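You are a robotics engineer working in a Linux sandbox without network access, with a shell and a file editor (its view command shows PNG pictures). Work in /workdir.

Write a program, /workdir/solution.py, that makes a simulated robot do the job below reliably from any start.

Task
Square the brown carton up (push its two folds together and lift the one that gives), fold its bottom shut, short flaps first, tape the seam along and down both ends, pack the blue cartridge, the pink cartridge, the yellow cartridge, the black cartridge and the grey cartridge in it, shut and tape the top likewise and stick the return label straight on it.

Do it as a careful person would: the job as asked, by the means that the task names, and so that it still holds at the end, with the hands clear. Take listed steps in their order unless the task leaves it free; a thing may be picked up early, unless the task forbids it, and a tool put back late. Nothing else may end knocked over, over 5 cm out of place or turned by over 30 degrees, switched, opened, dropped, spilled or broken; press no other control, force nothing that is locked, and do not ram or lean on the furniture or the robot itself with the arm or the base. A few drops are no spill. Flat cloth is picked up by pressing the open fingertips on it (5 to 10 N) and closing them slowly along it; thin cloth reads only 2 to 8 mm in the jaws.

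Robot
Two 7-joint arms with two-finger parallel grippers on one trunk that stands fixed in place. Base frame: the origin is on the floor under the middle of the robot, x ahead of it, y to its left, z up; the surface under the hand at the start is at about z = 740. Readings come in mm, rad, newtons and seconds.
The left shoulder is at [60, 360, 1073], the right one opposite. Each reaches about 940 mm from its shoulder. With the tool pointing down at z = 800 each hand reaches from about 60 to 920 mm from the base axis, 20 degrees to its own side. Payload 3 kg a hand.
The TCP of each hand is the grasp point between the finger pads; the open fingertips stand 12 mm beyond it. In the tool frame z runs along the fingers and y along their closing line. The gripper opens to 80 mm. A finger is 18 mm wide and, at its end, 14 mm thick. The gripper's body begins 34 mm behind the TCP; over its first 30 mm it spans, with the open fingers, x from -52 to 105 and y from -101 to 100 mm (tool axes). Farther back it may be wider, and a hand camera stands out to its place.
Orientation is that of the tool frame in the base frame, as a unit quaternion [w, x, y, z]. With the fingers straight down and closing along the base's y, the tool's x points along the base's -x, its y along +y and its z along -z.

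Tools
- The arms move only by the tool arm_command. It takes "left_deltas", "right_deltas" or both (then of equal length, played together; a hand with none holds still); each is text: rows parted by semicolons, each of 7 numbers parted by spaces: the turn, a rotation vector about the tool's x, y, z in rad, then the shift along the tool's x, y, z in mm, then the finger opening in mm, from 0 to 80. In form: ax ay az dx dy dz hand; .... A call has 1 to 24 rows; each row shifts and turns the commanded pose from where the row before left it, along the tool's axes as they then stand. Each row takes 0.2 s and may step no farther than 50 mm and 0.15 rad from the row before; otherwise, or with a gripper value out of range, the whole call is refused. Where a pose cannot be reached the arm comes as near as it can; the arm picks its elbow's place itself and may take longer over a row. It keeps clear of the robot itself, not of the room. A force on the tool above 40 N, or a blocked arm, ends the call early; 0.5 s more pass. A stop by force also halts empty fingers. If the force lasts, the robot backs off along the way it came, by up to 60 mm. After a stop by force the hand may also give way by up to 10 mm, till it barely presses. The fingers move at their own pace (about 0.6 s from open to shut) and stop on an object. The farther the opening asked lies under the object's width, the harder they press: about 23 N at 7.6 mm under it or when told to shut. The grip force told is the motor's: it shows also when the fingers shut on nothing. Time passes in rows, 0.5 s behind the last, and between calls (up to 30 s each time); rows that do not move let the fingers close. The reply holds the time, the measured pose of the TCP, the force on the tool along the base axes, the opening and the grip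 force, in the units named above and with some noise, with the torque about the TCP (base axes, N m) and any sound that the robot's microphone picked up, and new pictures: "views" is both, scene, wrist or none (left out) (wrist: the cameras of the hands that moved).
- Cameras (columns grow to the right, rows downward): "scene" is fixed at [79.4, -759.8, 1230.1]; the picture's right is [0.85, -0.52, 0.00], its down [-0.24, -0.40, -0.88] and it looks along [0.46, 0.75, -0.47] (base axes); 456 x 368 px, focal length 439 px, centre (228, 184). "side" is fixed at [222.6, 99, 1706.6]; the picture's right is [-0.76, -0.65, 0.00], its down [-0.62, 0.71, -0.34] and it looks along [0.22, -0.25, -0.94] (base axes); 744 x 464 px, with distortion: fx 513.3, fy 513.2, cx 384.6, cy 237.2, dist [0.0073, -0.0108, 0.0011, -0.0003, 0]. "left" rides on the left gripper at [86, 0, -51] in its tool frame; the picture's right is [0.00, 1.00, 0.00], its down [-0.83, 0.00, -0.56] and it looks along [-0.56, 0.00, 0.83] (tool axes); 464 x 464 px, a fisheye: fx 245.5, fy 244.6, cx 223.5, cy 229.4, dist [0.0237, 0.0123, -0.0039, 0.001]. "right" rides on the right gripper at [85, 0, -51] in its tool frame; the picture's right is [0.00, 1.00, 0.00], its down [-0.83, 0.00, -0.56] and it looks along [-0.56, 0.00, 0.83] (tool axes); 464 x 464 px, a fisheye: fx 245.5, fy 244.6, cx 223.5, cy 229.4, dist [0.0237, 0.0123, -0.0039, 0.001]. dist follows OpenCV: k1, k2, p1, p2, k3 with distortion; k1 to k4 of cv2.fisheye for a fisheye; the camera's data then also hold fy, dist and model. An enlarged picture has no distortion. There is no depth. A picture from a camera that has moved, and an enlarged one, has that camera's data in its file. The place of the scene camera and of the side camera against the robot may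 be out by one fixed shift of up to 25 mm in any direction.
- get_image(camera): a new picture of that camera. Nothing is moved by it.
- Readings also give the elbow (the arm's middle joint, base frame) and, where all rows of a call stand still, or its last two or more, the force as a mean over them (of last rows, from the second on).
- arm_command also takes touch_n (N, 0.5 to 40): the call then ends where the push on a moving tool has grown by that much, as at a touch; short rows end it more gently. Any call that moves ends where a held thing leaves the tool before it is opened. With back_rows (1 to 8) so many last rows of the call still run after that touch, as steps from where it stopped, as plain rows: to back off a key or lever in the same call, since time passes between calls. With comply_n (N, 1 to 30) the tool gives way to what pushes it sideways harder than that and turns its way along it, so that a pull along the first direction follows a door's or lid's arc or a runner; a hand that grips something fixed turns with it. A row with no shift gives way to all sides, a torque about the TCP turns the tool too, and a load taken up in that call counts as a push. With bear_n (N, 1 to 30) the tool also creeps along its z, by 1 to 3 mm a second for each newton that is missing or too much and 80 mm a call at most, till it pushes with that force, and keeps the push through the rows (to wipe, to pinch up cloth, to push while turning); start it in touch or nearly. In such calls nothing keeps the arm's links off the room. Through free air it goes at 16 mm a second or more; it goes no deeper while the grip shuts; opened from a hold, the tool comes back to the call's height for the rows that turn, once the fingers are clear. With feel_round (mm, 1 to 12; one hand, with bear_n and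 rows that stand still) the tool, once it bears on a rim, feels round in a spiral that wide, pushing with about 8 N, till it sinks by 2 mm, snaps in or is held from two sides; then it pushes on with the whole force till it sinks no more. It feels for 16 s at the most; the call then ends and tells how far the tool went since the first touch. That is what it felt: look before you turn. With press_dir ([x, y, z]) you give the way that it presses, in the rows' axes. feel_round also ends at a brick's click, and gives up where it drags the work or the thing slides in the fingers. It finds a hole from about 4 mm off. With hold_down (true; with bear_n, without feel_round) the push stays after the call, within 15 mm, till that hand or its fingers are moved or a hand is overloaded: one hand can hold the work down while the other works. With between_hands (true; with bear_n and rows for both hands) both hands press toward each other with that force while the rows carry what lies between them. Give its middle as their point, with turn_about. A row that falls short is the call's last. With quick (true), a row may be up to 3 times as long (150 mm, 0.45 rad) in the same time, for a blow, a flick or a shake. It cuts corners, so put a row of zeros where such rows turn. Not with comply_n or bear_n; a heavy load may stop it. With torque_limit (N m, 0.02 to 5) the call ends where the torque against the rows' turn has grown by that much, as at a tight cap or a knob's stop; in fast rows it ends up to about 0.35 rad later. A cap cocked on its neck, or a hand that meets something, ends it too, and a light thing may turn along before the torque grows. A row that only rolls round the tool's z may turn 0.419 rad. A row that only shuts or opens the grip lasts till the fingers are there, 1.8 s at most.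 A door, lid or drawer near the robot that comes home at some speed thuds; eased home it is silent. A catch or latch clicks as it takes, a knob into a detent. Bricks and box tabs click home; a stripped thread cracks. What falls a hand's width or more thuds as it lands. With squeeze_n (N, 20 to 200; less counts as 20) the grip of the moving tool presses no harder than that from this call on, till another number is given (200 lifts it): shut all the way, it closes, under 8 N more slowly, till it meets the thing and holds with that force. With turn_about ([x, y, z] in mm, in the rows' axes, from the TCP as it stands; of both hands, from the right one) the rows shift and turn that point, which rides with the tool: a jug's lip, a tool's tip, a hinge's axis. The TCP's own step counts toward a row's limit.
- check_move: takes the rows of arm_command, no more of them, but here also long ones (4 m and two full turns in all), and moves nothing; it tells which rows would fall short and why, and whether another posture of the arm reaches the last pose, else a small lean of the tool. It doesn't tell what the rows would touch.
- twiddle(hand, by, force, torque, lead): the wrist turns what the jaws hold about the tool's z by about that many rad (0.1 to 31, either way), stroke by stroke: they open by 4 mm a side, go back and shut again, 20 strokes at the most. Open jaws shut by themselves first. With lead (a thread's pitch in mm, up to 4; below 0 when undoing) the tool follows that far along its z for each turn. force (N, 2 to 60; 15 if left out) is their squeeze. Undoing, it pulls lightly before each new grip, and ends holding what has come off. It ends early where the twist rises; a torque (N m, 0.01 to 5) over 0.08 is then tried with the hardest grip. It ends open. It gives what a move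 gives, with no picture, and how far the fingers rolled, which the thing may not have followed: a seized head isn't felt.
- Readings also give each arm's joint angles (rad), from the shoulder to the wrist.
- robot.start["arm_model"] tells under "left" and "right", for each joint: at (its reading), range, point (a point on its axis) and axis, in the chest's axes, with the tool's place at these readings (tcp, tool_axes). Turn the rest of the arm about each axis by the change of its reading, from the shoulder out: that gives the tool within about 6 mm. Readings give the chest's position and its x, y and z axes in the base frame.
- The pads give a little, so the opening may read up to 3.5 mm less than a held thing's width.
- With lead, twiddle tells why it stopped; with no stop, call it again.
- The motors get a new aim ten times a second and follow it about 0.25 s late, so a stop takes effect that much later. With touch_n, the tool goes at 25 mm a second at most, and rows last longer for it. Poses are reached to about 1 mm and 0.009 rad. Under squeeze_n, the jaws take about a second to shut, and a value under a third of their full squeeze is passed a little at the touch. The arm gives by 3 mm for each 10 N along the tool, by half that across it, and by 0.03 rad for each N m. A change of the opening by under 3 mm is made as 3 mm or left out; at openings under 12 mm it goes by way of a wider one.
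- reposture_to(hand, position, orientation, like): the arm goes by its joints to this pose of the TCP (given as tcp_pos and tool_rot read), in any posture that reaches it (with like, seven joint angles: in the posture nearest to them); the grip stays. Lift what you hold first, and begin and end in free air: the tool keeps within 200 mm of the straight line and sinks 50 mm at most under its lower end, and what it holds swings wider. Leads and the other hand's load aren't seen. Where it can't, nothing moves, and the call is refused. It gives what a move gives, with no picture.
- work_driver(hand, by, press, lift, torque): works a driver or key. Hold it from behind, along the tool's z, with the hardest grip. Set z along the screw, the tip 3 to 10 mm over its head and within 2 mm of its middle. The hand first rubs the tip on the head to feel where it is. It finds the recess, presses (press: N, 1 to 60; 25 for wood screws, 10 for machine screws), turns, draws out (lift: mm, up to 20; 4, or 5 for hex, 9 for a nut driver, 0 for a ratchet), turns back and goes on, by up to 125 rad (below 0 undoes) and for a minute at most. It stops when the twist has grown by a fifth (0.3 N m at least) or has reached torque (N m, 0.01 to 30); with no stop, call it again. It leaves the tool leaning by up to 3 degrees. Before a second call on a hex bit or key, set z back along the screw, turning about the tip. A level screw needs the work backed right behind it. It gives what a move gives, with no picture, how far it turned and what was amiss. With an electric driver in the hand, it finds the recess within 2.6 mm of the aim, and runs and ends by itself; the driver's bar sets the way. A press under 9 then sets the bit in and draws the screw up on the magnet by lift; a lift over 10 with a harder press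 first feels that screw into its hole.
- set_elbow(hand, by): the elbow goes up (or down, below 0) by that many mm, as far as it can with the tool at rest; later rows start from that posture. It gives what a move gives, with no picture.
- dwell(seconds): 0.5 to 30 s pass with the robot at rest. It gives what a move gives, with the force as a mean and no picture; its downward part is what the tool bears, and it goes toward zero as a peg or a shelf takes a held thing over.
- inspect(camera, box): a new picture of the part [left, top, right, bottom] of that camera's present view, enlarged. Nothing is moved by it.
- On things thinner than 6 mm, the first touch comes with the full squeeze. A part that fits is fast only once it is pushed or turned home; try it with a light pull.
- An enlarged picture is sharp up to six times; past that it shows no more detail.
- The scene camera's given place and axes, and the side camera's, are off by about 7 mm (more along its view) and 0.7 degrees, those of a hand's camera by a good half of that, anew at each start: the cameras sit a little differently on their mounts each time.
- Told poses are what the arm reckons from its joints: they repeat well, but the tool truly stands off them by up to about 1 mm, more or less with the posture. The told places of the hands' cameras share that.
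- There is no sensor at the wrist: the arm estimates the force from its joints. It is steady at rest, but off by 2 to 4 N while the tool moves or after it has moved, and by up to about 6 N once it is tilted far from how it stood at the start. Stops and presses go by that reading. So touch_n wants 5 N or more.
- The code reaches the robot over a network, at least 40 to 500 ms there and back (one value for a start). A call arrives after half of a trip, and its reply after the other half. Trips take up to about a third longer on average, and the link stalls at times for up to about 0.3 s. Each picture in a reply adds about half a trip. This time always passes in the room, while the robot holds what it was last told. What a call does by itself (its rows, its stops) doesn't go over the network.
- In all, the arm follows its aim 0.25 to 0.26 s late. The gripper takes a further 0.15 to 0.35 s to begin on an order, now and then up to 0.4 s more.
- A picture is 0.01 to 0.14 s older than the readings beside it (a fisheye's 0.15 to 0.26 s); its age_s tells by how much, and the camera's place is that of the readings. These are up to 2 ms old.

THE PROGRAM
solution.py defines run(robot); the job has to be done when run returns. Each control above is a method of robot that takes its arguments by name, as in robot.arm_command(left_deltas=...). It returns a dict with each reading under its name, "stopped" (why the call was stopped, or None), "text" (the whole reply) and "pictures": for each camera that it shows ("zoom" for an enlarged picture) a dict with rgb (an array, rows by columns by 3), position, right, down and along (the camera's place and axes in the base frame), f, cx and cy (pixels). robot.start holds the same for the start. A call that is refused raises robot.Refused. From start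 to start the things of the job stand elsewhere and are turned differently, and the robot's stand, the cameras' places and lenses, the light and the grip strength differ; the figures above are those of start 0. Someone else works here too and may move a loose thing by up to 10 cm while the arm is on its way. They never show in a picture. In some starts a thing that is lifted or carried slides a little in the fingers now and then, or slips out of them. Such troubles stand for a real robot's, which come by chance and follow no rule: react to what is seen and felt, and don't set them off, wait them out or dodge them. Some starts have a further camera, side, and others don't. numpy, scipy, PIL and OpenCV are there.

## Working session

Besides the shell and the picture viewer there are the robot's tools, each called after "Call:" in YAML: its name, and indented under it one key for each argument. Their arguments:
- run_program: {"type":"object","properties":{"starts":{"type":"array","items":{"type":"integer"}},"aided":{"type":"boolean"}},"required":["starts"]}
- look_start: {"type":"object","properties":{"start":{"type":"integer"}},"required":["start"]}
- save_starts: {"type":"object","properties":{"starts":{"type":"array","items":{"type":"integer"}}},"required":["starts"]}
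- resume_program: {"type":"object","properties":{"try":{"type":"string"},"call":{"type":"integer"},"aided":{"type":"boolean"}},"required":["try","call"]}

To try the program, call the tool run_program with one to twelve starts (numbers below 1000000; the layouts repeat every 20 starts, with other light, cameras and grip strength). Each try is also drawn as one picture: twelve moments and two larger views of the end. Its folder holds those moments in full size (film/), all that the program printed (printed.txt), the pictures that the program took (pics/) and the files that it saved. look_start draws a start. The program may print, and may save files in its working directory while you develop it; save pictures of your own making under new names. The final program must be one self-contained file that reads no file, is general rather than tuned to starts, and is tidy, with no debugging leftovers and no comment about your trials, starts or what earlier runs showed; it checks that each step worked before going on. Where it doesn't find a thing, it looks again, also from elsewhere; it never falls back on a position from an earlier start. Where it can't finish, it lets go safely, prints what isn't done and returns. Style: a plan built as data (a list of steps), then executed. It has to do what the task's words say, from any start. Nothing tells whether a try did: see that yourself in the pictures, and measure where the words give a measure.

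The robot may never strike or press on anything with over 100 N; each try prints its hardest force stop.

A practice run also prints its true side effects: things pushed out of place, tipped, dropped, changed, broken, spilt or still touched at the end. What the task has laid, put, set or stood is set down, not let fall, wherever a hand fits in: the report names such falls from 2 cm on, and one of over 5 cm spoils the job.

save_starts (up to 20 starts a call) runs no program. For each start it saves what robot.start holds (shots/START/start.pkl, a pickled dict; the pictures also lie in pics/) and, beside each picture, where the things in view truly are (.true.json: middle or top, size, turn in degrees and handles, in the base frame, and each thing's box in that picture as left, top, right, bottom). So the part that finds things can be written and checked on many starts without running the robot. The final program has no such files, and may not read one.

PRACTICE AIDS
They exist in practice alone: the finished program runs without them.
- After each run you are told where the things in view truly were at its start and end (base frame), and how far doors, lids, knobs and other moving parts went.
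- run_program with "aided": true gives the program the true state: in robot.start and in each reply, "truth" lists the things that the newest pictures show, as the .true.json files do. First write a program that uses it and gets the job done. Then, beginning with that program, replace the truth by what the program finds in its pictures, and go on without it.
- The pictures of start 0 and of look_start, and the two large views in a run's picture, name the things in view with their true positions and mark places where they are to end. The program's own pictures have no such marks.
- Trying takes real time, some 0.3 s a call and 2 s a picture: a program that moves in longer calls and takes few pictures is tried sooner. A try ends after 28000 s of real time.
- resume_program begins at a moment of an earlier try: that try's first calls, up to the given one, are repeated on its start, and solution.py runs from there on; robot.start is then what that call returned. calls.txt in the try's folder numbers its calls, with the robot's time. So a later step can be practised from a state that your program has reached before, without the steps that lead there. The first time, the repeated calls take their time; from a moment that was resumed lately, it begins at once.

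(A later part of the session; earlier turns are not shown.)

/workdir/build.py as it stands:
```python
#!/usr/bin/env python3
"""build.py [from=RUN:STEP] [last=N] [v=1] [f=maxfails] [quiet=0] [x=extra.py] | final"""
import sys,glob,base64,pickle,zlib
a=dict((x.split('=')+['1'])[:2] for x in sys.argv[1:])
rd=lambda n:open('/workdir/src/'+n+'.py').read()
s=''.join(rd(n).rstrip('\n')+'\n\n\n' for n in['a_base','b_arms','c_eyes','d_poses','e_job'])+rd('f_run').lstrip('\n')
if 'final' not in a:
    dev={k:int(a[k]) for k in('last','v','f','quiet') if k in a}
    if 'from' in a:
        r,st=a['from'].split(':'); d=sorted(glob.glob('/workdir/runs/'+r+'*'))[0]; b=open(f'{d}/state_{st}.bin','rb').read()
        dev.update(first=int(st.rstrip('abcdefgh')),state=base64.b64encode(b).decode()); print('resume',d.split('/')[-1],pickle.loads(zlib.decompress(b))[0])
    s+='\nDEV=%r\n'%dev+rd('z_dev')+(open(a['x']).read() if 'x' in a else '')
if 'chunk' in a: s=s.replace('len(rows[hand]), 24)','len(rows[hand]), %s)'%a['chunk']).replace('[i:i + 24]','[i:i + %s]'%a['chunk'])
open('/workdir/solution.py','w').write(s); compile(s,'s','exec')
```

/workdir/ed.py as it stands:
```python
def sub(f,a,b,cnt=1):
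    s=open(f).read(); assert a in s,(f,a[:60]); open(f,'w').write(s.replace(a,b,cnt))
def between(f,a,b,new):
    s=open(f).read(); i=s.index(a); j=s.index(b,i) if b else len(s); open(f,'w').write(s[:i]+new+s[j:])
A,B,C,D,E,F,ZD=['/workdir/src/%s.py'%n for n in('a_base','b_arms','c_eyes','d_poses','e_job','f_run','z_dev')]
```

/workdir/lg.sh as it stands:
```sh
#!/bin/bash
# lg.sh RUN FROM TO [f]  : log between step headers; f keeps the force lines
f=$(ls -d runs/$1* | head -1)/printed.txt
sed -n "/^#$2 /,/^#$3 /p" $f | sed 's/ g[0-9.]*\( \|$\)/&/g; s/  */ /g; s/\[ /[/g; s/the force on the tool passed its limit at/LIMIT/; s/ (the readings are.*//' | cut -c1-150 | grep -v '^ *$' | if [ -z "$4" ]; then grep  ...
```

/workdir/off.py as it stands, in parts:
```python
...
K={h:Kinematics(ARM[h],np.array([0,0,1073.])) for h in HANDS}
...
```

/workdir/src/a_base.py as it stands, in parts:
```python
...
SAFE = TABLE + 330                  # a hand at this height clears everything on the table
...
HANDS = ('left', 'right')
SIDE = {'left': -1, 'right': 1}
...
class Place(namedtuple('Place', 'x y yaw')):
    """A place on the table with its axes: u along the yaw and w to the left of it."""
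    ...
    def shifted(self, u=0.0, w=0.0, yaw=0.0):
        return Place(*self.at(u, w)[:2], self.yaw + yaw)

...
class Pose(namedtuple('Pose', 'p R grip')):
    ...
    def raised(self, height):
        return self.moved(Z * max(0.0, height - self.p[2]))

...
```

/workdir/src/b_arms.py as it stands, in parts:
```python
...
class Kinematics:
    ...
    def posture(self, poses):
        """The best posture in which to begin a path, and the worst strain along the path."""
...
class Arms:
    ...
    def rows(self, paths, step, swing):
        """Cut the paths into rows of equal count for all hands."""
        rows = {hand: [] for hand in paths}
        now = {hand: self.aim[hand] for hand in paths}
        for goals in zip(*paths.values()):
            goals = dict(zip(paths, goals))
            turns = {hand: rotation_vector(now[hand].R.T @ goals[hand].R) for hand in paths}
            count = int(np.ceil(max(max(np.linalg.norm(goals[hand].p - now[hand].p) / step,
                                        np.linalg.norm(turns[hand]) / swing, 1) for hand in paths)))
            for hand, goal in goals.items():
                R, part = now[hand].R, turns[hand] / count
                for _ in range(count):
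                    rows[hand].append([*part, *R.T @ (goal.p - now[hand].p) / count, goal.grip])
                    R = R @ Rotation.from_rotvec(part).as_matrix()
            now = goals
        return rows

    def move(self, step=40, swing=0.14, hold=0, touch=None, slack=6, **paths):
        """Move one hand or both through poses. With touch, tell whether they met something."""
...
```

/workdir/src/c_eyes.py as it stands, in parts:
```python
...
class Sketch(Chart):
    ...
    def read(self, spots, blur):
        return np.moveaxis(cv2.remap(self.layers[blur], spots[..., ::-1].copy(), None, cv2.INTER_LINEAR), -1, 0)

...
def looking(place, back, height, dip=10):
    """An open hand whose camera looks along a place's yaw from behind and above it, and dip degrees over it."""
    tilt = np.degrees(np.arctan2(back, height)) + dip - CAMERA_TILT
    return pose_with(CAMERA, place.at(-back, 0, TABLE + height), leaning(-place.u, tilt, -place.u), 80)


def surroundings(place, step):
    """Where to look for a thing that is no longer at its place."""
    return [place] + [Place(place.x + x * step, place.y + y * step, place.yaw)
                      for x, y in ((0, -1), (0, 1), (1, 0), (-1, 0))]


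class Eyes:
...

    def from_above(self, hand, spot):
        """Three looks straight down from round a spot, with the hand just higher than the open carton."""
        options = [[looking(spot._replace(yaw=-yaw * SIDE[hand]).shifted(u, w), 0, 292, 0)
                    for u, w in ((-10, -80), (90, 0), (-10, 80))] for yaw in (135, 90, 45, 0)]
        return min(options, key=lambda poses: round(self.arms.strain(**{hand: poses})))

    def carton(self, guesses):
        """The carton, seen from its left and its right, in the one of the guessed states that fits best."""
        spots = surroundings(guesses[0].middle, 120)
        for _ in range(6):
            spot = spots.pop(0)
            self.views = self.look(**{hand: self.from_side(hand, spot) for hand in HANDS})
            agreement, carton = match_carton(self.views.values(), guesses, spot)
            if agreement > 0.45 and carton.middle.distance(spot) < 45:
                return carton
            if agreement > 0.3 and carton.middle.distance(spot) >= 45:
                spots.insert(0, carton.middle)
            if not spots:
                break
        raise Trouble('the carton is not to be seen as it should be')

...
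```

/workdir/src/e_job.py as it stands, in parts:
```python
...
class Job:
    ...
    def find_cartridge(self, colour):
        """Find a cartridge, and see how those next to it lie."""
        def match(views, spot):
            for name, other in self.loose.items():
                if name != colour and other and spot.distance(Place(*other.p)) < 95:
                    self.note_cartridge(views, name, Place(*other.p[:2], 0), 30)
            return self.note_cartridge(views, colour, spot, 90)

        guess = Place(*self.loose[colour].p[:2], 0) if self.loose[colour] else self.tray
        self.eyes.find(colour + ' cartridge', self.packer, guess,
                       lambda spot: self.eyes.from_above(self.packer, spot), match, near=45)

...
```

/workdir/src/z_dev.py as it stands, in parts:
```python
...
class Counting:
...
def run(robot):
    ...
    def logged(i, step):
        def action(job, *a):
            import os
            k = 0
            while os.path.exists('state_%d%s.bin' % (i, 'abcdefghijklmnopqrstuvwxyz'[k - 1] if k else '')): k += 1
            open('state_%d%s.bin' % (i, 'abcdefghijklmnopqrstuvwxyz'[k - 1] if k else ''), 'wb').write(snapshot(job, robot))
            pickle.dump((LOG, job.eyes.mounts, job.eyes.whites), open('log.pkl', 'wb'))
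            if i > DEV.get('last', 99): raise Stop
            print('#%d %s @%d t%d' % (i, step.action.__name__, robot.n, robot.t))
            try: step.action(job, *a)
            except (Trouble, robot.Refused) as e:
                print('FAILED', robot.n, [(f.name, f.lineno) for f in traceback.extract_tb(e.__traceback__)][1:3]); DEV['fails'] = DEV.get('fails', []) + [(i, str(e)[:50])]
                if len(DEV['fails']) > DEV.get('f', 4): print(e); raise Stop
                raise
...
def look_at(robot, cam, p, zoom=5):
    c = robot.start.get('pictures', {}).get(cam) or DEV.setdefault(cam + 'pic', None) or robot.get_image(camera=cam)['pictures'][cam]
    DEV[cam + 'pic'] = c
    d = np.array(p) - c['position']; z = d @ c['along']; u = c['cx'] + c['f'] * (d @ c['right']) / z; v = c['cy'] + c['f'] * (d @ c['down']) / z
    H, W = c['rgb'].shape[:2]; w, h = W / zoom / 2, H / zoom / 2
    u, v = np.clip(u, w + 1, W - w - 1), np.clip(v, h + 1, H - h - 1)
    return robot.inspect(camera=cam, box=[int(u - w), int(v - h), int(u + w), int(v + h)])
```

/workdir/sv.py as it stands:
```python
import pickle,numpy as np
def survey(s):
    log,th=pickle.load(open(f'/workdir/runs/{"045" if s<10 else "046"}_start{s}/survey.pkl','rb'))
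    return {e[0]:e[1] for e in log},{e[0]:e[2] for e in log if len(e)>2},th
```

```bash
cd /workdir && cat > t7.py <<'EOF'
from off import *
exec(open('src/c_eyes.py').read())
for hand in HANDS:
  for x,y in ((350,90),(350,0),(390,-100),(450,100),(450,0),(450,-80),(600,60),(600,-80),(700,0),(790,20),(700,-100)):
    out=[]
    for yaw in (135,112,90,68,45,0):
        P=[looking(Place(x,y,-yaw*SIDE[hand]).shifted(u,w),0,292,0) for u,w in ((-10,-80),(90,0),(-10,80))]
        out.append('%5.1f/%5.1f'%(K[hand].posture(P)[1],K[hand].posture(P+[P[-1].raised(SAFE)])[1]))
    print(hand,x,y,*out)
EOF
python3 t7.py
```

```text
left 350 90   8.3/  8.3   1.3/ 10.7  10.2/ 15.7   0.9/  0.9   0.4/  0.4   0.0/  0.0
left 350 0   0.6/  0.6   1.3/  3.2   0.6/  0.6   0.5/  0.5   0.2/  0.2   0.0/  0.0
left 390 -100   0.2/  0.2   0.2/  0.7   0.1/  0.4   0.0/  0.0   0.0/  0.0   0.0/  0.0
left 450 100   0.7/  2.1   0.7/  0.7   0.5/  0.5   0.2/  0.2   0.0/  0.0   0.0/  0.0
left 450 0   0.2/  0.3   0.4/  0.8   0.2/  0.2   0.1/  0.1   0.0/  0.0   0.0/  0.0
left 450 -80   0.1/  0.1   0.1/  0.7   0.0/  0.3   0.0/  0.0   0.0/  0.0   0.0/  0.0
left 600 60   0.4/  0.6   0.0/  0.5   0.0/  0.0   0.0/  0.0   0.0/  0.0  18.1/ 18.1
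left 600 -80   0.1/  0.1   0.2/  0.5   0.0/  0.2   0.0/  0.0   0.1/  0.1  35.6/ 35.6
left 700 0   0.2/  0.2   0.1/  0.6   0.0/  0.0   1.6/  1.6  21.5/ 21.5  54.7/ 54.7
left 790 20   0.3/  0.3   0.3/  0.4   9.7/  9.7  30.9/ 30.9  43.7/ 43.7  77.6/ 77.6
left 700 -100   0.1/  0.1   0.3/  0.8   0.1/  0.1  14.7/ 14.7  34.5/ 34.5  67.9/ 67.9
right 350 90   0.3/  0.3   0.3/  0.8   0.3/  0.3   0.1/  0.1   0.0/  0.0   0.0/  0.0
right 350 0   0.6/  2.2   0.9/ 14.7   0.6/  0.6   0.5/  0.5   0.2/  0.2   0.0/  0.0
right 390 -100   1.0/  1.0   1.7/ 21.0   1.0/  1.0   0.6/  0.6   0.2/  0.2   0.0/  0.0
right 450 100   0.4/  1.1   0.2/  0.5   0.0/  0.2   0.0/  0.0   0.0/  0.0   0.0/  0.0
right 450 0   0.2/  0.6   0.4/  0.5   0.2/  0.2   0.1/  0.1   0.0/  0.0   0.0/  0.0
right 450 -80   0.6/  0.7   0.7/  0.7   0.4/  0.4   0.2/  0.2   0.0/  0.0   0.0/  0.0
right 600 60   0.1/  0.3   0.1/  0.5   0.0/  0.1   0.0/  0.0   0.0/  4.6  33.8/ 33.8
right 600 -80   0.3/  0.5   0.0/  0.2   0.0/  0.0   0.0/  0.0   0.0/  0.0  17.7/ 17.7
right 700 0   0.2/  0.3   0.1/  0.4   0.0/  0.1   2.0/ 10.4  20.6/ 27.4  54.2/ 54.2
right 790 20   0.3/  0.4   0.4/  0.8  15.7/ 20.7  34.7/ 40.0  51.6/ 57.4  79.0/ 79.0
right 700 -100   0.3/  0.5   0.0/  0.2   0.0/  0.0   0.0/  0.1   9.8/ 16.9  43.9/ 43.9
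```

```bash
cd /workdir && python3 - <<'EOF'
from ed import *
between(C,"    def from_above","    def carton(self","")
sub(C,"def surroundings(",'''def from_above(hand, spot):
    """Three looks straight down from round a spot, with the hand just higher than the open carton."""
    spot = spot._replace(yaw=-SIDE[hand] * np.interp(spot.x, [400, 800], [45, 125]))
    return [looking(spot.shifted(u, w), 0, 292, 0) for u, w in ((-10, -80), (90, 0), (-10, 80))]


def surroundings(''')
sub(E,"self.eyes.from_above(","from_above(")
EOF
time python3 mock.py 2>&1 | tail -45
```

```text
0 edge 246 spot 435 -227 gap 477 t1211  
    
1 edge 249 spot 435 -325 gap 513 t1235  
    2 gunr=7 | 25 limitr+4@507=5
2 edge 296 spot 435 -282 gap 462 t1213  
    25 limitr+4@507=4
3 edge 445 spot 580 -256 gap 506 t1232  
    17 nor_sink=2 limitr+7@454=5 limitr+7@459=2 leafr=17 | 24 limitl-7@482=2
4 edge 348 spot 483 -229 gap 516 t1215  
    
5 edge 297 spot 435 -365 gap 504 t1236  
    13 cartonr@459=14
6 edge 348 spot 483 -291 gap 456 t1233  
    
7 edge 346 spot 481 -293 gap 444 t1235  
    11 gunr=5 | 17 leafr=24 | 24 limitl-7@482=2
8 edge 250 spot 435 -304 gap 482 t1237  
    1 box-edge=-17 | 2 gunr=7 | 19 leafr=24 | 25 limitr+4@503=6 limitr+4@507=4
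9 edge 297 spot 435 -266 gap 476 t1212  
    17 leafl=16 | 25 limitr+4@507=5
10 edge 252 spot 435 -284 gap 474 t1211  
    25 limitr+4@507=4
11 edge 299 spot 435 -321 gap 482 t1237  
    1 box-tray=4 box-edge=-6 | 25 limitr+4@507=5
12 edge 245 spot 435 -291 gap 499 t1235  
    2 gunr=7 | 13 cartonr@459=14 | 17 leafr=16 | 25 limitr+4@503=6 limitr+4@507=4
13 edge 247 spot 435 -171 gap 502 t1216  
    2 gunr=7
14 edge 349 spot 484 -262 gap 477 t1233  
    
15 edge 245 spot 435 -313 gap 503 t1237  
    2 gunr=7 | 25 limitr+4@503=6 limitr+4@507=4
16 edge 442 spot 577 -274 gap 484 t1232  
    
17 edge 349 spot 484 -266 gap 477 t1234  
    
18 edge 297 spot 435 -258 gap 437 t1212  
    1 box-gun=7 | 2 gunr=4 | 25 limitr+4@507=5
19 edge 250 spot 435 -228 gap 475 t1212  
    
real	2m35.383s
user	5m7.590s
sys	0m0.216s
```

```bash
cd /workdir && python3 - <<'EOF'
from ed import *
sub(ZD,"            return r\n        return g\n    def fresh","""                if DEV.get('step') == 'lay_label' and hs == ['left'] and r['left_tcp_pos'][2] < 850 and r['left_tcp_pos'][1] > 0:
                    look_at(s, 'scene', r['left_tcp_pos'], 6); s.get_image(camera='left')
            return r
        return g
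    def fresh""")
sub(ZD,"            if i > DEV.get('last', 99): raise Stop\n","            if i > DEV.get('last', 99): raise Stop\n            DEV['step'] = step.action.__name__\n")
EOF
./build.py v=1 f=4
```

```text
(no output)
```

Call:
run_program:
  starts: [30,31,32,35]
  aided: true

```text
start 30: the program ran to its end; ended at 1528 s after 707 calls; force stops 0; side effects: none; picture: runs/091_start30/film.png
truly, at the start (base frame, mm): brown carton middle [413.0, -208.0, 742.0], turned -76.0 degrees; blue cartridge middle [320.0, 30.0, 764.0], turned -93.0 degrees; brown carton inside top [369.0, -218.0, 818.0], turned -76.0 degrees; pink cartridge middle [375.0, 26.0, 764.0], turned -98.0 degrees; yellow cartridge middle [431.0, 21.0, 764.0], turned -94.0 degrees; black cartridge middle [487.0, 17.0, 764.0], turned -92.0 degrees; grey cartridge middle [543.0, 12.0, 764.0], turned -97.0 degrees; return label middle [404.0, 202.0, 815.0], turned -100.0 degrees; label feeder middle [436.0, 197.0, 777.0], turned -100.0 degrees; brown carton back top flap middle [535.0, -332.0, 751.0], turned to 0.0 degrees (shut 90.0, open 0.0); brown carton back wall middle [448.0, -353.0, 751.0], turned to 178.0 degrees (shut 90.0, open 0.0); brown carton front top flap middle [499.0, -186.0, 742.0], turned to 0.0 degrees (shut 90.0, open 0.0); brown carton left top flap middle [487.0, -153.0, 748.0], turned to 0.0 degrees (shut 90.0, open 0.0); brown carton left wall middle [404.0, -174.0, 748.0], turned to 2.0 degrees (shut 90.0, open 0.0); brown carton right top flap middle [539.0, -367.0, 744.0], turned to -0.0 degrees (shut 90.0, open 0.0); brown carton right wall middle [457.0, -388.0, 744.0], turned to 2.0 degrees (shut 90.0, open 0.0)
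truly, at the end (base frame, mm): brown carton middle [509.0, -308.0, 792.0], turned -110.0 degrees; blue cartridge middle [381.0, -264.0, 765.0], turned -110.0 degrees; pink cartridge middle [491.0, -311.0, 766.0], turned -110.0 degrees; yellow cartridge middle [468.0, -303.0, 766.0], turned -110.0 degrees; black cartridge middle [445.0, -296.0, 766.0], turned -110.0 degrees; grey cartridge middle [419.0, -288.0, 766.0], turned -110.0 degrees; return label middle [397.0, -265.0, 845.0], turned 160.0 degrees; green tape gun middle [496.0, -587.0, 769.0], turned 0.0 degrees; label feeder middle [437.0, 197.0, 777.0], turned -100.0 degrees; brown carton right top flap middle [409.0, -354.0, 839.0], turned to 89.9 degrees (shut 90.0, open 0.0); brown carton right wall middle [397.0, -390.0, 792.0], turned to 87.6 degrees (shut 90.0, open 0.0); green two-by-four brick middle [551.0, 600.0, 752.0], turned 91.0 degrees; blue two-by-two brick middle [611.0, 583.0, 752.0], turned -92.0 degrees; black two-by-four building plate middle [682.0, 569.0, 745.0], turned -89.0 degrees; brown carton front top flap middle [473.0, -295.0, 843.0], turned to 89.9 degrees (shut 90.0, open 0.0)
truly, parts that move: brown carton back top flap turns from 90 (shut) to 0 (open) degrees: 0 at the start, -145.6 to 90.3 on the way, 90.2 at the end; brown carton back wall turns from 90 (shut) to 0 (open) degrees: 178 at the start, 45 to 178 on the way, 92.4 at the end; brown carton front top flap turns from 90 (shut) to 0 (open) degrees: 0 at the start, -134.9 to 90.3 on the way, 89.9 at the end; brown carton left top flap turns from 90 (shut) to 0 (open) degrees: 0 at the start, 0 to 149.6 on the way, 89.9 at the end; brown carton left wall turns from 90 (shut) to 0 (open) degrees: 2 at the start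, 2 to 135 on the way, 87.6 at the end; brown carton right top flap turns from 90 (shut) to 0 (open) degrees: -0 at the start, -0 to 147.6 on the way, 89.9 at the end; brown carton right wall turns from 90 (shut) to 0 (open) degrees: 2 at the start, 2 to 135 on the way, 87.6 at the end; brown carton back bottom flap turns from 90 (shut) to 0 (open) degrees: 0 at the start, -2.1 to 90.3 on the way, 90 at the end
 -3  5] g0.2 
   677 l [ 410 -225  870] F[ 3 -4  5] g0.2 
   680 r [ 385 -297  860] F[-2  2 12] g30.2 
   681 l [ 411 -224  870] F[ 2 -4 -1] g8.4 
   682 l [ 424 -188  896] F[ 2 -3 -3] g8.4 
   683 l [ 451 -112 1056] F[ 2 -4 -3] g8.4 
#25 press_label @686 t1479
   688 l [ 480  400 1090] F[ 4 -2 -2] g8.4 
    692 label (396 -266 -110) err 0.8 -0.5 0.2
    705 label (398 -266 -110) err 0.8 1.0 0.2
#26 finish @705 t1524
LEFT 0
                                                                                                                                                                                                                                                                                                                                                                                                                                                                                                                                                                                                                                                                                                                                                                                                                                                                                                                                                                                                                                                                                                                                                                                                                                                                                                                                                                                                                                                                                                                                                                                                                     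                                                                                                                                                                                                                                                                                                                                                                                                                                                           
END t1528 [(10, 'there is no tape on the left end 14 mm down, the l')]

start 31: the program ran to its end; ended at 629 s after 326 calls; force stops 0; side effects: none; picture: runs/091_start31/film.png
truly, at the start (base frame, mm): brown carton middle [449.0, -223.0, 742.0], turned -69.0 degrees; blue cartridge middle [376.0, -25.0, 764.0], turned -85.0 degrees; brown carton inside top [408.0, -239.0, 818.0], turned -69.0 degrees; pink cartridge middle [432.0, -22.0, 764.0], turned -90.0 degrees; yellow cartridge middle [488.0, -20.0, 764.0], turned -86.0 degrees; black cartridge middle [544.0, -17.0, 764.0], turned -84.0 degrees; grey cartridge middle [599.0, -15.0, 764.0], turned -89.0 degrees; return label middle [458.0, 146.0, 815.0], turned -95.0 degrees; label feeder middle [491.0, 143.0, 777.0], turned -95.0 degrees; brown carton back wall middle [504.0, -362.0, 751.0], turned to 178.0 degrees (shut 90.0, open 0.0); brown carton back bottom flap middle [421.0, -395.0, 751.0], turned to 0.0 degrees (shut 90.0, open 0.0); brown carton left wall middle [436.0, -190.0, 748.0], turned to 2.0 degrees (shut 90.0, open 0.0); brown carton back top flap middle [587.0, -330.0, 751.0], turned to 0.0 degrees (shut 90.0, open 0.0); brown carton front bottom flap middle [367.0, -255.0, 742.0], turned to 0.0 degrees (shut 90.0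, open 0.0); brown carton front top flap middle [532.0, -190.0, 742.0], turned to 0.0 degrees (shut 90.0, open 0.0); brown carton left bottom flap middle [357.0, -221.0, 748.0], turned to 0.0 degrees (shut 90.0, open 0.0)
truly, at the end (base frame, mm): brown carton middle [389.0, -269.0, 866.0], turned -141.0 degrees; blue cartridge middle [376.0, -25.0, 764.0], turned -85.0 degrees; brown carton inside top [437.0, -328.0, 911.0], turned -141.0 degrees; pink cartridge middle [432.0, -22.0, 764.0], turned -90.0 degrees; yellow cartridge middle [488.0, -20.0, 764.0], turned -86.0 degrees; black cartridge middle [544.0, -17.0, 764.0], turned -84.0 degrees; grey cartridge middle [599.0, -15.0, 764.0], turned -89.0 degrees; return label middle [458.0, 146.0, 815.0], turned -95.0 degrees; green tape gun middle [437.0, -696.0, 767.0], turned 69.0 degrees; brown carton right wall middle [348.0, -400.0, 866.0], turned to 88.1 degrees (shut 90.0, open 0.0); brown carton right bottom flap middle [378.0, -377.0, 913.0], turned to 90.0 degrees (shut 90.0, open 0.0); brown carton back wall middle [482.0, -391.0, 866.0], turned to 91.9 degrees (shut 90.0, open 0.0); brown carton right top flap middle [348.0, -400.0, 782.0], turned to 0.0 degrees (shut 90.0, open 0.0); brown carton back bottom flap middle [458.0, -361.0, 917.0], turned to 90.0 degrees (shut 90.0, open 0.0); brown carton back top flap middle [481.0, -391.0, 778.0], turned to 0.5 degrees (shut 90.0, open 0.0); brown carton front bottom flap middle [413.0, -298.0, 917.0], turned to 90.3 degrees (shut 90.0, open 0.0)
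truly, parts that move: brown carton back wall turns from 90 (shut) to 0 (open) degrees: 178 at the start, 45.1 to 178 on the way, 91.9 at the end; brown carton back bottom flap turns from 90 (shut) to 0 (open) degrees: 0 at the start, -2 to 90.3 on the way, 90 at the end; brown carton left wall turns from 90 (shut) to 0 (open) degrees: 2 at the start, 2 to 134.9 on the way, 88.1 at the end; brown carton back top flap turns from 90 (shut) to 0 (open) degrees: 0 at the start, 0 to 0.5 on the way, 0.5 at the end; brown carton front bottom flap turns from 90 (shut) to 0 (open) degrees: 0 at the start, 0 to 90.3 on the way, 90.3 at the end; brown carton front top flap turns from 90 (shut) to 0 (open) degrees: 0 at the start, -0.9 to 1 on the way, 0.1 at the end; brown carton left bottom flap turns from 90 (shut) to 0 (open) degrees: 0 at the start, 0 to 147.9 on the way, 90 at the end; brown carton left top flap turns from 90 (shut) to 0 (open) degrees: 0 at the start, 0 to 0 on the way, 0 at the end
])
    314 gun NOT FOUND ([437.0, -696.0, 767.0])
    318 gun NOT FOUND ([437.0, -696.0, 767.0])
    322 gun NOT FOUND ([437.0, -696.0, 767.0])
    326 gun NOT FOUND ([437.0, -696.0, 767.0])
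FAILED 326 [('take_gun', 1402), ('find_gun', 1215)]
the tape gun is not to be seen
                                                                                                                                                                                                                                                                                                                                                                                                                                                                                                                                                                                                                                                                                                                                                                                                                                                                                                                                                                                                                                                                                                                                                                                                                                                                                                                                                                                                                                                                                                                                                                                                                                                                                                                                                                                                                                                                                                                                                                                                                                                                                
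END t629 [(9, 'stopped in row 6 (right hand): the held thing left'), (7, 'the tape gun is not to be seen'), (7, 'the tape gun is not to be seen'), (7, 'the tape gun is not to be seen'), (7, 'the tape gun is not to be seen')]

start 32: the program ran to its end; ended at 1978 s after 852 calls; force stops 0; side effects: none; picture: runs/091_start32/film.png
truly, at the start (base frame, mm): brown carton middle [436.0, -182.0, 742.0], turned -87.0 degrees; blue cartridge middle [389.0, 5.0, 764.0], turned -86.0 degrees; brown carton inside top [392.0, -184.0, 818.0], turned -87.0 degrees; pink cartridge middle [445.0, 8.0, 764.0], turned -91.0 degrees; yellow cartridge middle [501.0, 10.0, 764.0], turned -87.0 degrees; black cartridge middle [557.0, 12.0, 764.0], turned -85.0 degrees; grey cartridge middle [613.0, 15.0, 764.0], turned -90.0 degrees; return label middle [470.0, 183.0, 815.0], turned -79.0 degrees; label feeder middle [503.0, 189.0, 777.0], turned -79.0 degrees; brown carton back top flap middle [532.0, -327.0, 751.0], turned to 0.0 degrees (shut 90.0, open 0.0); brown carton right top flap middle [530.0, -362.0, 744.0], turned to -0.0 degrees (shut 90.0, open 0.0); brown carton back wall middle [444.0, -331.0, 751.0], turned to 178.0 degrees (shut 90.0, open 0.0); brown carton right wall middle [445.0, -367.0, 744.0], turned to 2.0 degrees (shut 90.0, open 0.0); carton leaflet middle [783.0, -204.0, 873.0], turned -91.0 degrees; brown carton front top flap middle [525.0, -177.0, 742.0], turned to 0.0 degrees (shut 90.0, open 0.0); cartridge tray middle [501.0, 10.0, 747.0], turned -88.0 degrees
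truly, at the end (base frame, mm): brown carton middle [508.0, -318.0, 792.0], turned -111.0 degrees; blue cartridge middle [384.0, -265.0, 766.0], turned 69.0 degrees; brown carton inside top [437.0, -291.0, 748.0], turned -111.0 degrees; pink cartridge middle [498.0, -306.0, 766.0], turned 70.0 degrees; yellow cartridge middle [471.0, -308.0, 765.0], turned 70.0 degrees; black cartridge middle [448.0, -301.0, 765.0], turned 70.0 degrees; grey cartridge middle [426.0, -292.0, 765.0], turned 69.0 degrees; return label middle [396.0, -269.0, 845.0], turned 159.0 degrees; green tape gun middle [457.0, -619.0, 769.0], turned 12.0 degrees; label feeder middle [503.0, 189.0, 777.0], turned -79.0 degrees; brown carton right top flap middle [409.0, -361.0, 839.0], turned to 89.9 degrees (shut 90.0, open 0.0); brown carton right wall middle [396.0, -397.0, 792.0], turned to 88.8 degrees (shut 90.0, open 0.0); green two-by-four brick middle [551.0, 600.0, 752.0], turned 91.0 degrees; blue two-by-two brick middle [611.0, 583.0, 752.0], turned -92.0 degrees; brown carton front top flap middle [473.0, -304.0, 843.0], turned to 89.8 degrees (shut 90.0, open 0.0); black two-by-four building plate middle [682.0, 569.0, 745.0], turned -89.0 degrees
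truly, parts that move: brown carton back top flap turns from 90 (shut) to 0 (open) degrees: 0 at the start, -143.2 to 90.3 on the way, 90.2 at the end; brown carton right top flap turns from 90 (shut) to 0 (open) degrees: -0 at the start, -0 to 148.6 on the way, 89.9 at the end; brown carton back wall turns from 90 (shut) to 0 (open) degrees: 178 at the start, 45 to 178 on the way, 91.2 at the end; brown carton right wall turns from 90 (shut) to 0 (open) degrees: 2 at the start, 2 to 135 on the way, 88.8 at the end; brown carton front top flap turns from 90 (shut) to 0 (open) degrees: 0 at the start, -138.9 to 90.2 on the way, 89.8 at the end; brown carton left top flap turns from 90 (shut) to 0 (open) degrees: 0 at the start, 0 to 149.6 on the way, 89.9 at the end; brown carton back bottom flap turns from 90 (shut) to 0 (open) degrees: 0 at the start, -2.1 to 90.3 on the way, 90 at the end; brown carton left wall turns from 90 (shut) to 0 (open) degrees: 2 at the start, 2 to 135 on the way, 88.8 at the end
411 -231  869] F[1 0 6] g0.3 
   820 l [ 411 -231  869] F[1 0 6] g0.3 
   823 r [ 384 -302  860] F[-2  1 10] g30.2 
   824 l [ 412 -230  869] F[ 4 -1  2] g8.5 
#25 press_label @829 t1923
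    835 label (397 -270 -111) err 0.5 1.0 0.0
    848 label (397 -269 -111) err 0.0 1.0 0.0
#26 finish @848 t1972
LEFT 0
                                                                                                                                                                                                                                                                                                                                                                                                                                                                                                                                                                                                                                                                                                                                                                                                                                                                                                                                                                                                                                                                                                                                                                                                                                                                                                                                                                                                                                                                                                                                                                                                                                                                                                                                                                                                                                                                                                                                                                                                                                                                                
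END t1977 [(10, 'there is no tape on the left end 14 mm down, the l'), (10, 'there is no tape on the left end 14 mm down, the l'), (20, 'stopped in row 4 (right hand): the held thing left')]

start 35: the program ran to its end; ended at 1518 s after 720 calls; force stops 0; side effects: none; picture: runs/091_start35/film.png
truly, at the start (base frame, mm): brown carton middle [461.0, -229.0, 742.0], turned -107.0 degrees; blue cartridge middle [343.0, -17.0, 764.0], turned -88.0 degrees; brown carton inside top [419.0, -216.0, 818.0], turned -107.0 degrees; pink cartridge middle [399.0, -17.0, 764.0], turned -93.0 degrees; yellow cartridge middle [455.0, -17.0, 764.0], turned -89.0 degrees; black cartridge middle [511.0, -17.0, 764.0], turned -87.0 degrees; grey cartridge middle [567.0, -17.0, 764.0], turned -92.0 degrees; return label middle [408.0, 129.0, 815.0], turned -82.0 degrees; brown carton front top flap middle [546.0, -255.0, 742.0], turned to 0.0 degrees (shut 90.0, open 0.0); brown carton left top flap middle [553.0, -220.0, 748.0], turned to 0.0 degrees (shut 90.0, open 0.0); brown carton left wall middle [472.0, -195.0, 748.0], turned to 2.0 degrees (shut 90.0, open 0.0); label feeder middle [441.0, 134.0, 777.0], turned -82.0 degrees; brown carton back top flap middle [502.0, -398.0, 751.0], turned to 0.0 degrees (shut 90.0, open 0.0); brown carton back wall middle [417.0, -372.0, 751.0], turned to 178.0 degrees (shut 90.0, open 0.0); brown carton left bottom flap middle [391.0, -170.0, 748.0], turned to 0.0 degrees (shut 90.0, open 0.0); brown carton front bottom flap middle [377.0, -203.0, 742.0], turned to 0.0 degrees (shut 90.0, open 0.0)
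truly, at the end (base frame, mm): brown carton middle [507.0, -343.0, 792.0], turned -112.0 degrees; blue cartridge middle [385.0, -288.0, 766.0], turned 69.0 degrees; brown carton inside top [436.0, -315.0, 748.0], turned -112.0 degrees; pink cartridge middle [494.0, -339.0, 767.0], turned 69.0 degrees; yellow cartridge middle [471.0, -330.0, 767.0], turned 69.0 degrees; black cartridge middle [448.0, -323.0, 765.0], turned 69.0 degrees; grey cartridge middle [426.0, -314.0, 767.0], turned 69.0 degrees; return label middle [398.0, -292.0, 845.0], turned 159.0 degrees; green tape gun middle [454.0, -634.0, 769.0], turned -12.0 degrees; brown carton right top flap middle [408.0, -384.0, 839.0], turned to 90.6 degrees (shut 90.0, open 0.0); brown carton right wall middle [395.0, -419.0, 792.0], turned to 89.4 degrees (shut 90.0, open 0.0); green two-by-four brick middle [551.0, 550.0, 752.0], turned 91.0 degrees; blue two-by-two brick middle [611.0, 533.0, 752.0], turned -92.0 degrees; brown carton front top flap middle [472.0, -329.0, 843.0], turned to 89.9 degrees (shut 90.0, open 0.0); label feeder middle [441.0, 134.0, 777.0], turned -82.0 degrees; black two-by-four building plate middle [682.0, 519.0, 745.0], turned -89.0 degrees
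truly, parts that move: brown carton front top flap turns from 90 (shut) to 0 (open) degrees: 0 at the start, -135.7 to 90.3 on the way, 89.9 at the end; brown carton left top flap turns from 90 (shut) to 0 (open) degrees: 0 at the start, 0 to 145.8 on the way, 89.9 at the end; brown carton left wall turns from 90 (shut) to 0 (open) degrees: 2 at the start, 2 to 99.7 on the way, 89.4 at the end; brown carton back top flap turns from 90 (shut) to 0 (open) degrees: 0 at the start, -145.8 to 90.4 on the way, 90.2 at the end; brown carton back wall turns from 90 (shut) to 0 (open) degrees: 178 at the start, 45 to 178 on the way, 90.6 at the end; brown carton left bottom flap turns from 90 (shut) to 0 (open) degrees: 0 at the start, 0 to 146.6 on the way, 89.7 at the end; brown carton front bottom flap turns from 90 (shut) to 0 (open) degrees: 0 at the start, 0 to 90.5 on the way, 90 at the end; brown carton back bottom flap turns from 90 (shut) to 0 (open) degrees: 0 at the start, -2 to 90.3 on the way, 90 at the end
el @667 t1402
    667 label NOT FOUND ([408.0, 129.0, 815.0])
    673 label (410 129 8) err 2.1 -0.4 0.0
   682 l [367 123 837] F[-4  4 14] g4.7 
   689 l [ 412 -254  869] F[-1 -1  4] g0.3 
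   690 l [ 412 -254  869] F[-1  0  4] g0.3 
   693 r [ 384 -326  860] F[ 0  2 11] g30.0 
#25 press_label @699 t1469
    705 label (398 -293 -111) err 0.4 0.4 0.1
    718 label (398 -292 -111) err -0.1 0.4 0.1
#26 finish @718 t1514
LEFT 0
                                                                                                                                                                                                                                                                                                                                                                                                                                                                                                                                                                                                                                                                                                                                                                                                                                                                                                                                                                                                                                                                                                                                                                                                                                                                                                                                                                                                                                                                                                                                                                                                                                                                                                                                                                                                                                                                                                                                                                                                                                                                                
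END t1518 [(10, 'there is no tape on the left end 14 mm down, the l')]
```

```bash
cd /workdir; ./lg.sh 091_start30 7 11 f | head -90; echo ======; ./lg.sh 091_start31 7 10 f | head -50
```

```text
#7 take_gun @127 t286
 131 l [351 -257 899] F[-7 3 0] g59.9 r [520 -316 900] F[9 -5 1] g59.7 
 132 l [379 -260 898] F[-7 9 0] g59.9 r [491 -400 901] F[9 -10 1] g59.7 
 135 l [472 -190 1200] F[3 0 -3] g59.9 
 139 carton 0.78 (436 -330 -141) s87 L51 53 S89 83 err 0.7 0.5 -0.2 | wall 87 52 53 91 89
 140 l [480 400 1090] F[5 -1 0] g79.8 
 143 gun (410 -604 0) err -0.4 0.2 0.3
 147 r [463 -603 800] F[0 0 -5] g21.9 
 148 r [464 -604 1070] F[0 0 -4] g21.9 
 149 droop 1.7 true 0.5 c [-31.4 17.8 0.5] grasp 54.0
#8 tape @149 t329
 153 l [401 -285 933] F[2 3 18] g69.7 
 154 r [463 -604 1247] F[0 -1 -4] g21.9 
 157 droop 4.3 true 1.8 c [-32.2 17.6 1.5] grasp 54.0
 161 r [532 -254 1108] F[-1 0 4] g21.9 
 162 r [532 -254 1106] F[0 -1 9] g21.9 
 163 r [394 -366 1106] F[1 1 10] g21.9 
 164 r [369 -386 1106] F[1 1 8] g21.9 
 167 r [232 -497 1011] F[-7 -4 3] g21.9 
 168 r [232 -497 985] F[-5 -4 4] g21.9 
 173 droop 3.7 true 1.9 c [-31.3 17.3 2. ] grasp 52.1
 175 r [548 -171 1038] F[5 6 0] g21.9 
 176 r [548 -170 1060] F[4 4 -1] g21.9 
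 182 r [532 -255 1106] F[1 0 8] g21.9 
 183 r [532 -254 1106] F[1 0 17] g21.9 
 184 r [394 -365 1106] F[2 2 12] g21.9 
 185 r [370 -384 1106] F[2 1 11] g21.9 
 188 r [233 -496 1012] F[-5 -7 2] g21.9 
 189 r [233 -495 986] F[-4 -4 2] g22.0 
#9 return_gun @193 t444
 201 droop 2.4 true 1.8 c [-31.3 17.3 1.7] grasp 53.6
 210 gun (411 -604 0) err -0.6 -0.6 0.3
#10 check_tape @210 t481
 216 carton 0.80 (438 -329 -140) s86 L89 92 S88 83 err 0.1 0.9 0.8 | wall 88 90 90 90 90
 220 l [381 -260 899] F[-7 9 1] g59.9 r [496 -399 901] F[7 -10 2] g59.9 
 221 l [350 -256 898] F[-6 6 -1] g59.9 r [519 -318 901] F[11 -7 2] g60.0 
 222 l [333 -249 899] F[4 -1 -2] g59.9 r [537 -323 899] F[0 0 2] g59.9 
 228 carton 0.74 (436 -285 -110) s87 L84 84 S88 61 err -0.1 -0.0 0.0 | wall 88 90 90 90 90
 233 tape 13 12 11 10 9 9 10 10 11 11 11 11 0 0 7 7
FAILED 233 [('check_tape', 1504), ('require', 49)]
Could not check the tape on the bottom: there is no tape on the left end 14 mm down, the left end 32 mm down
#7 take_gun @235 t525
 240 carton 0.74 (436 -286 -110) s87 L84 84 S88 59 err 0.2 0.1 -0.0 | wall 88 90 90 90 90
 244 l [351 -256 899] F[-9 5 2] g59.9 r [520 -317 901] F[10 -5 1] g60.0 
 245 l [379 -260 898] F[-7 10 0] g60.0 r [492 -400 901] F[8 -9 1] g59.9 
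 252 carton 0.79 (436 -331 -141) s86 L89 92 S88 83 err 0.0 0.7 -0.3 | wall 88 90 90 90 90
 256 gun (411 -604 0) err -0.7 -0.8 0.3
 260 r [464 -603 799] F[0 -1 -4] g21.9 
 262 droop 1.3 true 0.4 c [-32. 16.7 0.8] grasp 54.0
#8 tape @262 t575
 266 l [401 -286 933] F[0 2 16] g69.7 
 270 droop 1.4 true 0.0 c [-32.1 17.4 0.6] grasp 54.0
 275 r [531 -255 1107] F[0 0 10] g21.9 
 276 r [392 -366 1106] F[1 1 10] g21.9 
 277 r [368 -385 1106] F[1 2 11] g21.9 
 280 r [230 -496 1010] F[-6 -4 2] g21.9 
 281 r [231 -496 984] F[-6 -4 2] g21.9 
 286 droop 0.9 true -0.4 c [-31.8 16.7 0.5] grasp 51.9
 288 r [548 -171 1039] F[6 5 2] g21.9 
 289 r [548 -172 1060] F[4 3 -1] g21.9 
 295 r [532 -254 1107] F[1 0 8] g21.9 
 296 r [532 -254 1106] F[0 0 16] g21.9 
 297 r [393 -366 1106] F[1 1 14] g21.9 
 298 r [370 -385 1106] F[2 2 11] g21.9 
 301 r [232 -495 1011] F[-7 -6 2] g21.9 
 302 r [233 -495 985] F[-6 -4 3] g22.0 
#9 return_gun @306 t688
 310 r [464 -604 1246] F[0 0 -4] g21.9 
 314 droop 0.3 true -1.0 c [-31.8 17.5 0. ] grasp 54.0
 323 gun (410 -605 1) err -1.5 0.9 -0.4
#10 check_tape @323 t725
 329 carton 0.79 (438 -329 -140) s87 L89 92 S89 82 err -0.1 1.0 -0.1 | wall 88 90 90 90 90
 333 l [380 -261 898] F[-6 9 0] g59.9 r [496 -398 901] F[8 -9 1] g60.0 
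 334 l [350 -257 898] F[-7 4 -2] g60.0 r [519 -317 901] F[10 -5 2] g60.0 
 341 carton 0.74 (435 -287 -110) s87 L84 83 S89 60 err 0.5 0.1 0.3 | wall 88 90 90 90 90
 346 tape 13 12 12 10 9 10 10 10 10 11 11 11 8 8 7 7
#11 flip @346 t763
======
#7 take_gun @139 t298
 143 l [349 -291 899] F[-10 6 1] g60.2 r [518 -355 901] F[10 -5 -2] g59.8 
 144 l [379 -260 899] F[-8 12 -1] g60.0 r [491 -401 901] F[8 -11 -4] g60.0 
 151 carton 0.72 (434 -330 -141) s88 L53 54 S87 87 err 1.2 0.1 -0.2 | wall 88 52 53 89 89
 155 gun (416 -638 -3) err -0.7 -1.4 0.2
 159 r [469 -641 800] F[-2 -1 -4] g21.9 
 160 r [470 -641 1069] F[-1 -2 -6] g21.9 
 161 droop 0.9 true 0.1 c [-31.5 18.3 1.3] grasp 54.0
#8 tape @161 t339
 165 l [398 -285 933] F[-1 3 12] g70.0 
 166 r [469 -640 1247] F[-2 -2 -6] g21.9 
 167 r [474 -455 1247] F[1 -1 -5] g21.9 
 168 r [460 -311 1247] F[2 -2 -9] g21.9 
 169 droop 1.5 true 0.8 c [-30.9 18.2 2.5] grasp 54.0
 170 r [541 -270 1169] F[2 -2 -6] g21.9 
 171 r [532 -259 1114] F[2 -2 -7] g21.9 
 172 r [530 -256 1111] F[1 -1 -5] g21.9 
 173 r [530 -255 1108] F[2 -2 -5] g21.9 
 175 r [530 -255 1105] F[1 -3 5] g21.9 
 176 r [390 -365 1105] F[2 1 7] g21.9 
 177 r [366 -384 1105] F[4 1 9] g21.9 
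 178 r [224 -500 1025] F[1 -2 -8] g21.9 
 179 r [224 -500 1016] F[2 -3 -7] g21.9 
 180 r [231 -495 1010] F[-2 -6 -8] g22.8 
 181 r [231 -494 984] F[-2 -4 -9] g22.8 
 182 r [273 -462 1021] F[2 -1 -8] g22.8 
 183 r [280 -456 1029] F[1 -3 -8] g22.6 
 184 r [404 -357 1217] F[2 -3 -8] g21.9 
 185 r [414 -349 1221] F[2 -3 -7] g21.9 
 186 droop 1.3 true 0.7 c [-31.7 18.2 2.9] grasp 54.1
 187 r [560 -160 1036] F[0 -2 -7] g21.9 
 188 r [546 -172 1036] F[6 3 -6] g22.3 
 189 r [546 -173 1058] F[3 0 -9] g22.3 
 190 r [540 -219 1118] F[2 0 -7] g21.9 
 191 r [530 -255 1117] F[2 -1 -7] g21.9 
 192 r [530 -255 1112] F[2 -1 -7] g21.9 
 193 r [530 -255 1108] F[2 -1 -8] g21.9 
 195 r [530 -254 1106] F[1 -2 7] g21.9 
 197 r [367 -385 1106] F[1 -1 5] g21.9 
 198 r [224 -500 1026] F[2 -1 -8] g21.9 
 199 r [224 -499 1017] F[1 -1 -10] g21.9 
 200 r [231 -494 1011] F[-1 -4 -7] g23.1 
 201 r [231 -494 985] F[-2 -4 -7] g23.1 
 202 r [273 -461 1022] F[2 -2 -8] g23.0 
 203 r [280 -455 1030] F[1 -2 -8] g22.8 
 204 r [404 -356 1219] F[2 -3 -6] g21.9 
 205 r [414 -348 1222] F[2 -1 -8] g21.9 
#9 return_gun @205 t452
 206 r [414 -348 1250] F[2 0 -8] g21.9 
 208 r [447 -475 1246] F[1 0 -8] g21.9 
```

```bash
cd /workdir && for s in 30 32 35; do grep -h "tape [0-9]\|contents\|droop" runs/091_start$s/printed.txt | cut -c1-150 | uniq; echo; done; ls runs/091_start31/pics | tail -22 | tr '\n' ' '
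```

```text
    149 droop 1.7 true 0.5 c [-31.4  17.8   0.5] grasp 54.0
    157 droop 4.3 true 1.8 c [-32.2  17.6   1.5] grasp 54.0
    173 droop 3.7 true 1.9 c [-31.3  17.3   2. ] grasp 52.1
    201 droop 2.4 true 1.8 c [-31.3  17.3   1.7] grasp 53.6
    233 tape 13 12 11 10 9 9 10 10 11 11 11 11 0 0 7 7
    262 droop 1.3 true 0.4 c [-32.   16.7   0.8] grasp 54.0
    270 droop 1.4 true 0.0 c [-32.1  17.4   0.6] grasp 54.0
    286 droop 0.9 true -0.4 c [-31.8  16.7   0.5] grasp 51.9
    314 droop 0.3 true -1.0 c [-31.8  17.5   0. ] grasp 54.0
    346 tape 13 12 12 10 9 10 10 10 10 11 11 11 8 8 7 7
    402 contents blue 22 blu(-4 -31)
    432 contents pink 24 blu(-3 -57) pin(6 33)
    462 contents yellow 28 blu(-3 -59) pin(4 55) yel(6 28)
    492 contents black 10 blu(-3 -59) pin(4 61) yel(5 36) bla(7 10)
    522 contents grey 20 blu(-3 -59) pin(4 61) yel(5 37) bla(6 12) gre(8 -14)
    569 droop 0.3 true -0.1 c [-31.7  17.1   1.1] grasp 54.0
    577 droop 2.1 true 0.5 c [-32.3  17.3   1.9] grasp 54.0
    594 droop 1.4 true 0.1 c [-32.1  17.    1.4] grasp 52.6
    622 droop 0.7 true 0.5 c [-31.5  17.2   2.3] grasp 53.6
    654 tape 9 8 9 9 9 10 10 10 11 11 11 11 9 8 6 6

    161 droop 0.9 true 0.5 c [-32.1  17.3   1.6] grasp 54.0
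    169 droop 2.7 true -0.0 c [-32.8  16.9   0.7] grasp 54.0
    185 droop 2.5 true 0.1 c [-32.   16.7   1.4] grasp 51.4
    213 droop 1.5 true 0.8 c [-32.2  17.3   1.4] grasp 54.5
    245 tape 11 12 12 11 10 10 10 10 11 11 11 11 1 0 7 7
    274 droop 1.9 true 0.3 c [-31.5  17.4   0.5] grasp 54.0
    282 droop 3.4 true 1.2 c [-31.   16.7   1. ] grasp 54.0
    298 droop 2.6 true 0.3 c [-30.9  17.1   0.8] grasp 51.9
    326 droop 1.3 true -0.3 c [-32.2  17.5   0.1] grasp 53.6
    358 tape 12 12 12 11 10 10 10 10 11 11 11 11 0 0 7 7
    387 droop 0.7 true -0.5 c [-31.5  17.7   1. ] grasp 54.0
    395 droop 1.1 true 0.2 c [-32.6  16.7   1.7] grasp 54.0
    411 droop 0.3 true -0.7 c [-32.2  16.9   0.8] grasp 52.3
    438 droop -0.1 true -1.0 c [-32.7  17.3   0.5] grasp 52.9
    470 tape 12 12 12 10 10 10 10 11 11 11 11 11 9 9 7 7
    526 contents blue 22 blu(-8 -32)
    556 contents pink 24 blu(-7 -58) pin(-9 30)
    586 contents yellow 21 blu(-8 -59) pin(-9 54) yel(2 30)
    616 contents black 10 blu(-8 -59) pin(-9 61) yel(2 37) bla(4 13)
    646 contents grey 20 blu(-8 -60) pin(-10 61) yel(2 37) bla(4 13) gre(3 -11)
    712 droop 1.4 true -0.2 c [-31.7  18.1   0.3] grasp 54.0
    720 droop 3.0 true 0.7 c [-32.7  17.    0.9] grasp 54.0
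    736 droop 2.5 true 0.5 c [-31.5  17.    1.3] grasp 52.0
    764 droop 1.6 true 0.9 c [-31.9  17.6   1.5] grasp 54.8
    796 tape 9 9 9 9 9 10 10 11 11 11 11 11 10 9 6 6

    161 droop 1.5 true 0.0 c [-29.5  17.3   0.8] grasp 54.0
    169 droop 2.4 true 0.6 c [-29.7  18.2   0.6] grasp 54.0
    186 droop 2.4 true 0.2 c [-29.7  17.6   0.4] grasp 54.4
    214 droop 3.1 true 1.2 c [-30.  17.   1.] grasp 55.6
    246 tape 12 13 13 13 11 11 10 10 11 11 12 11 0 0 9 8
    275 droop 1.3 true 0.4 c [-30.   17.8   0.8] grasp 54.0
    283 droop 1.8 true 0.1 c [-30.1  17.4   0.9] grasp 54.0
    301 droop 2.2 true 0.5 c [-29.9  17.2   0.6] grasp 55.5
    328 droop 2.2 true 0.4 c [-29.9  17.5   0.8] grasp 55.4
    360 tape 10 13 12 12 10 10 10 11 12 11 12 12 9 8 9 9
    416 contents blue 19 blu(-7 -30)
    446 contents pink 23 blu(-7 -57) pin(1 32)
    476 contents yellow 26 blu(-6 -58) pin(1 55) yel(1 32)
    506 contents black 8 blu(-7 -58) pin(0 62) yel(0 37) bla(3 13)
    536 contents grey 20 blu(-7 -58) pin(1 62) yel(0 38) bla(2 14) gre(2 -10)
    583 droop 0.9 true -0.1 c [-31.1  17.1   0.4] grasp 54.0
    591 droop 2.0 true -0.4 c [-30.9  17.2   0.4] grasp 54.0
    608 droop 2.1 true 0.5 c [-31.1  17.1   1. ] grasp 54.6
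    635 droop 2.4 true 0.7 c [-31.2  17.    1. ] grasp 55.8
    667 tape 9 8 9 9 10 10 10 12 11 11 11 12 8 8 7 7

328_right.json 328_right.png 332_right.json 332_right.png 336_right.json 336_right.png 341_right.json 341_right.png 347_left.json 347_left.png 348_right.json 348_right.png 352_right.json 352_right.png 356_right.json 356_right.png 360_right.json 360_right.png 365_right.json 365_right.png 369_right.json 369_right.png 
```

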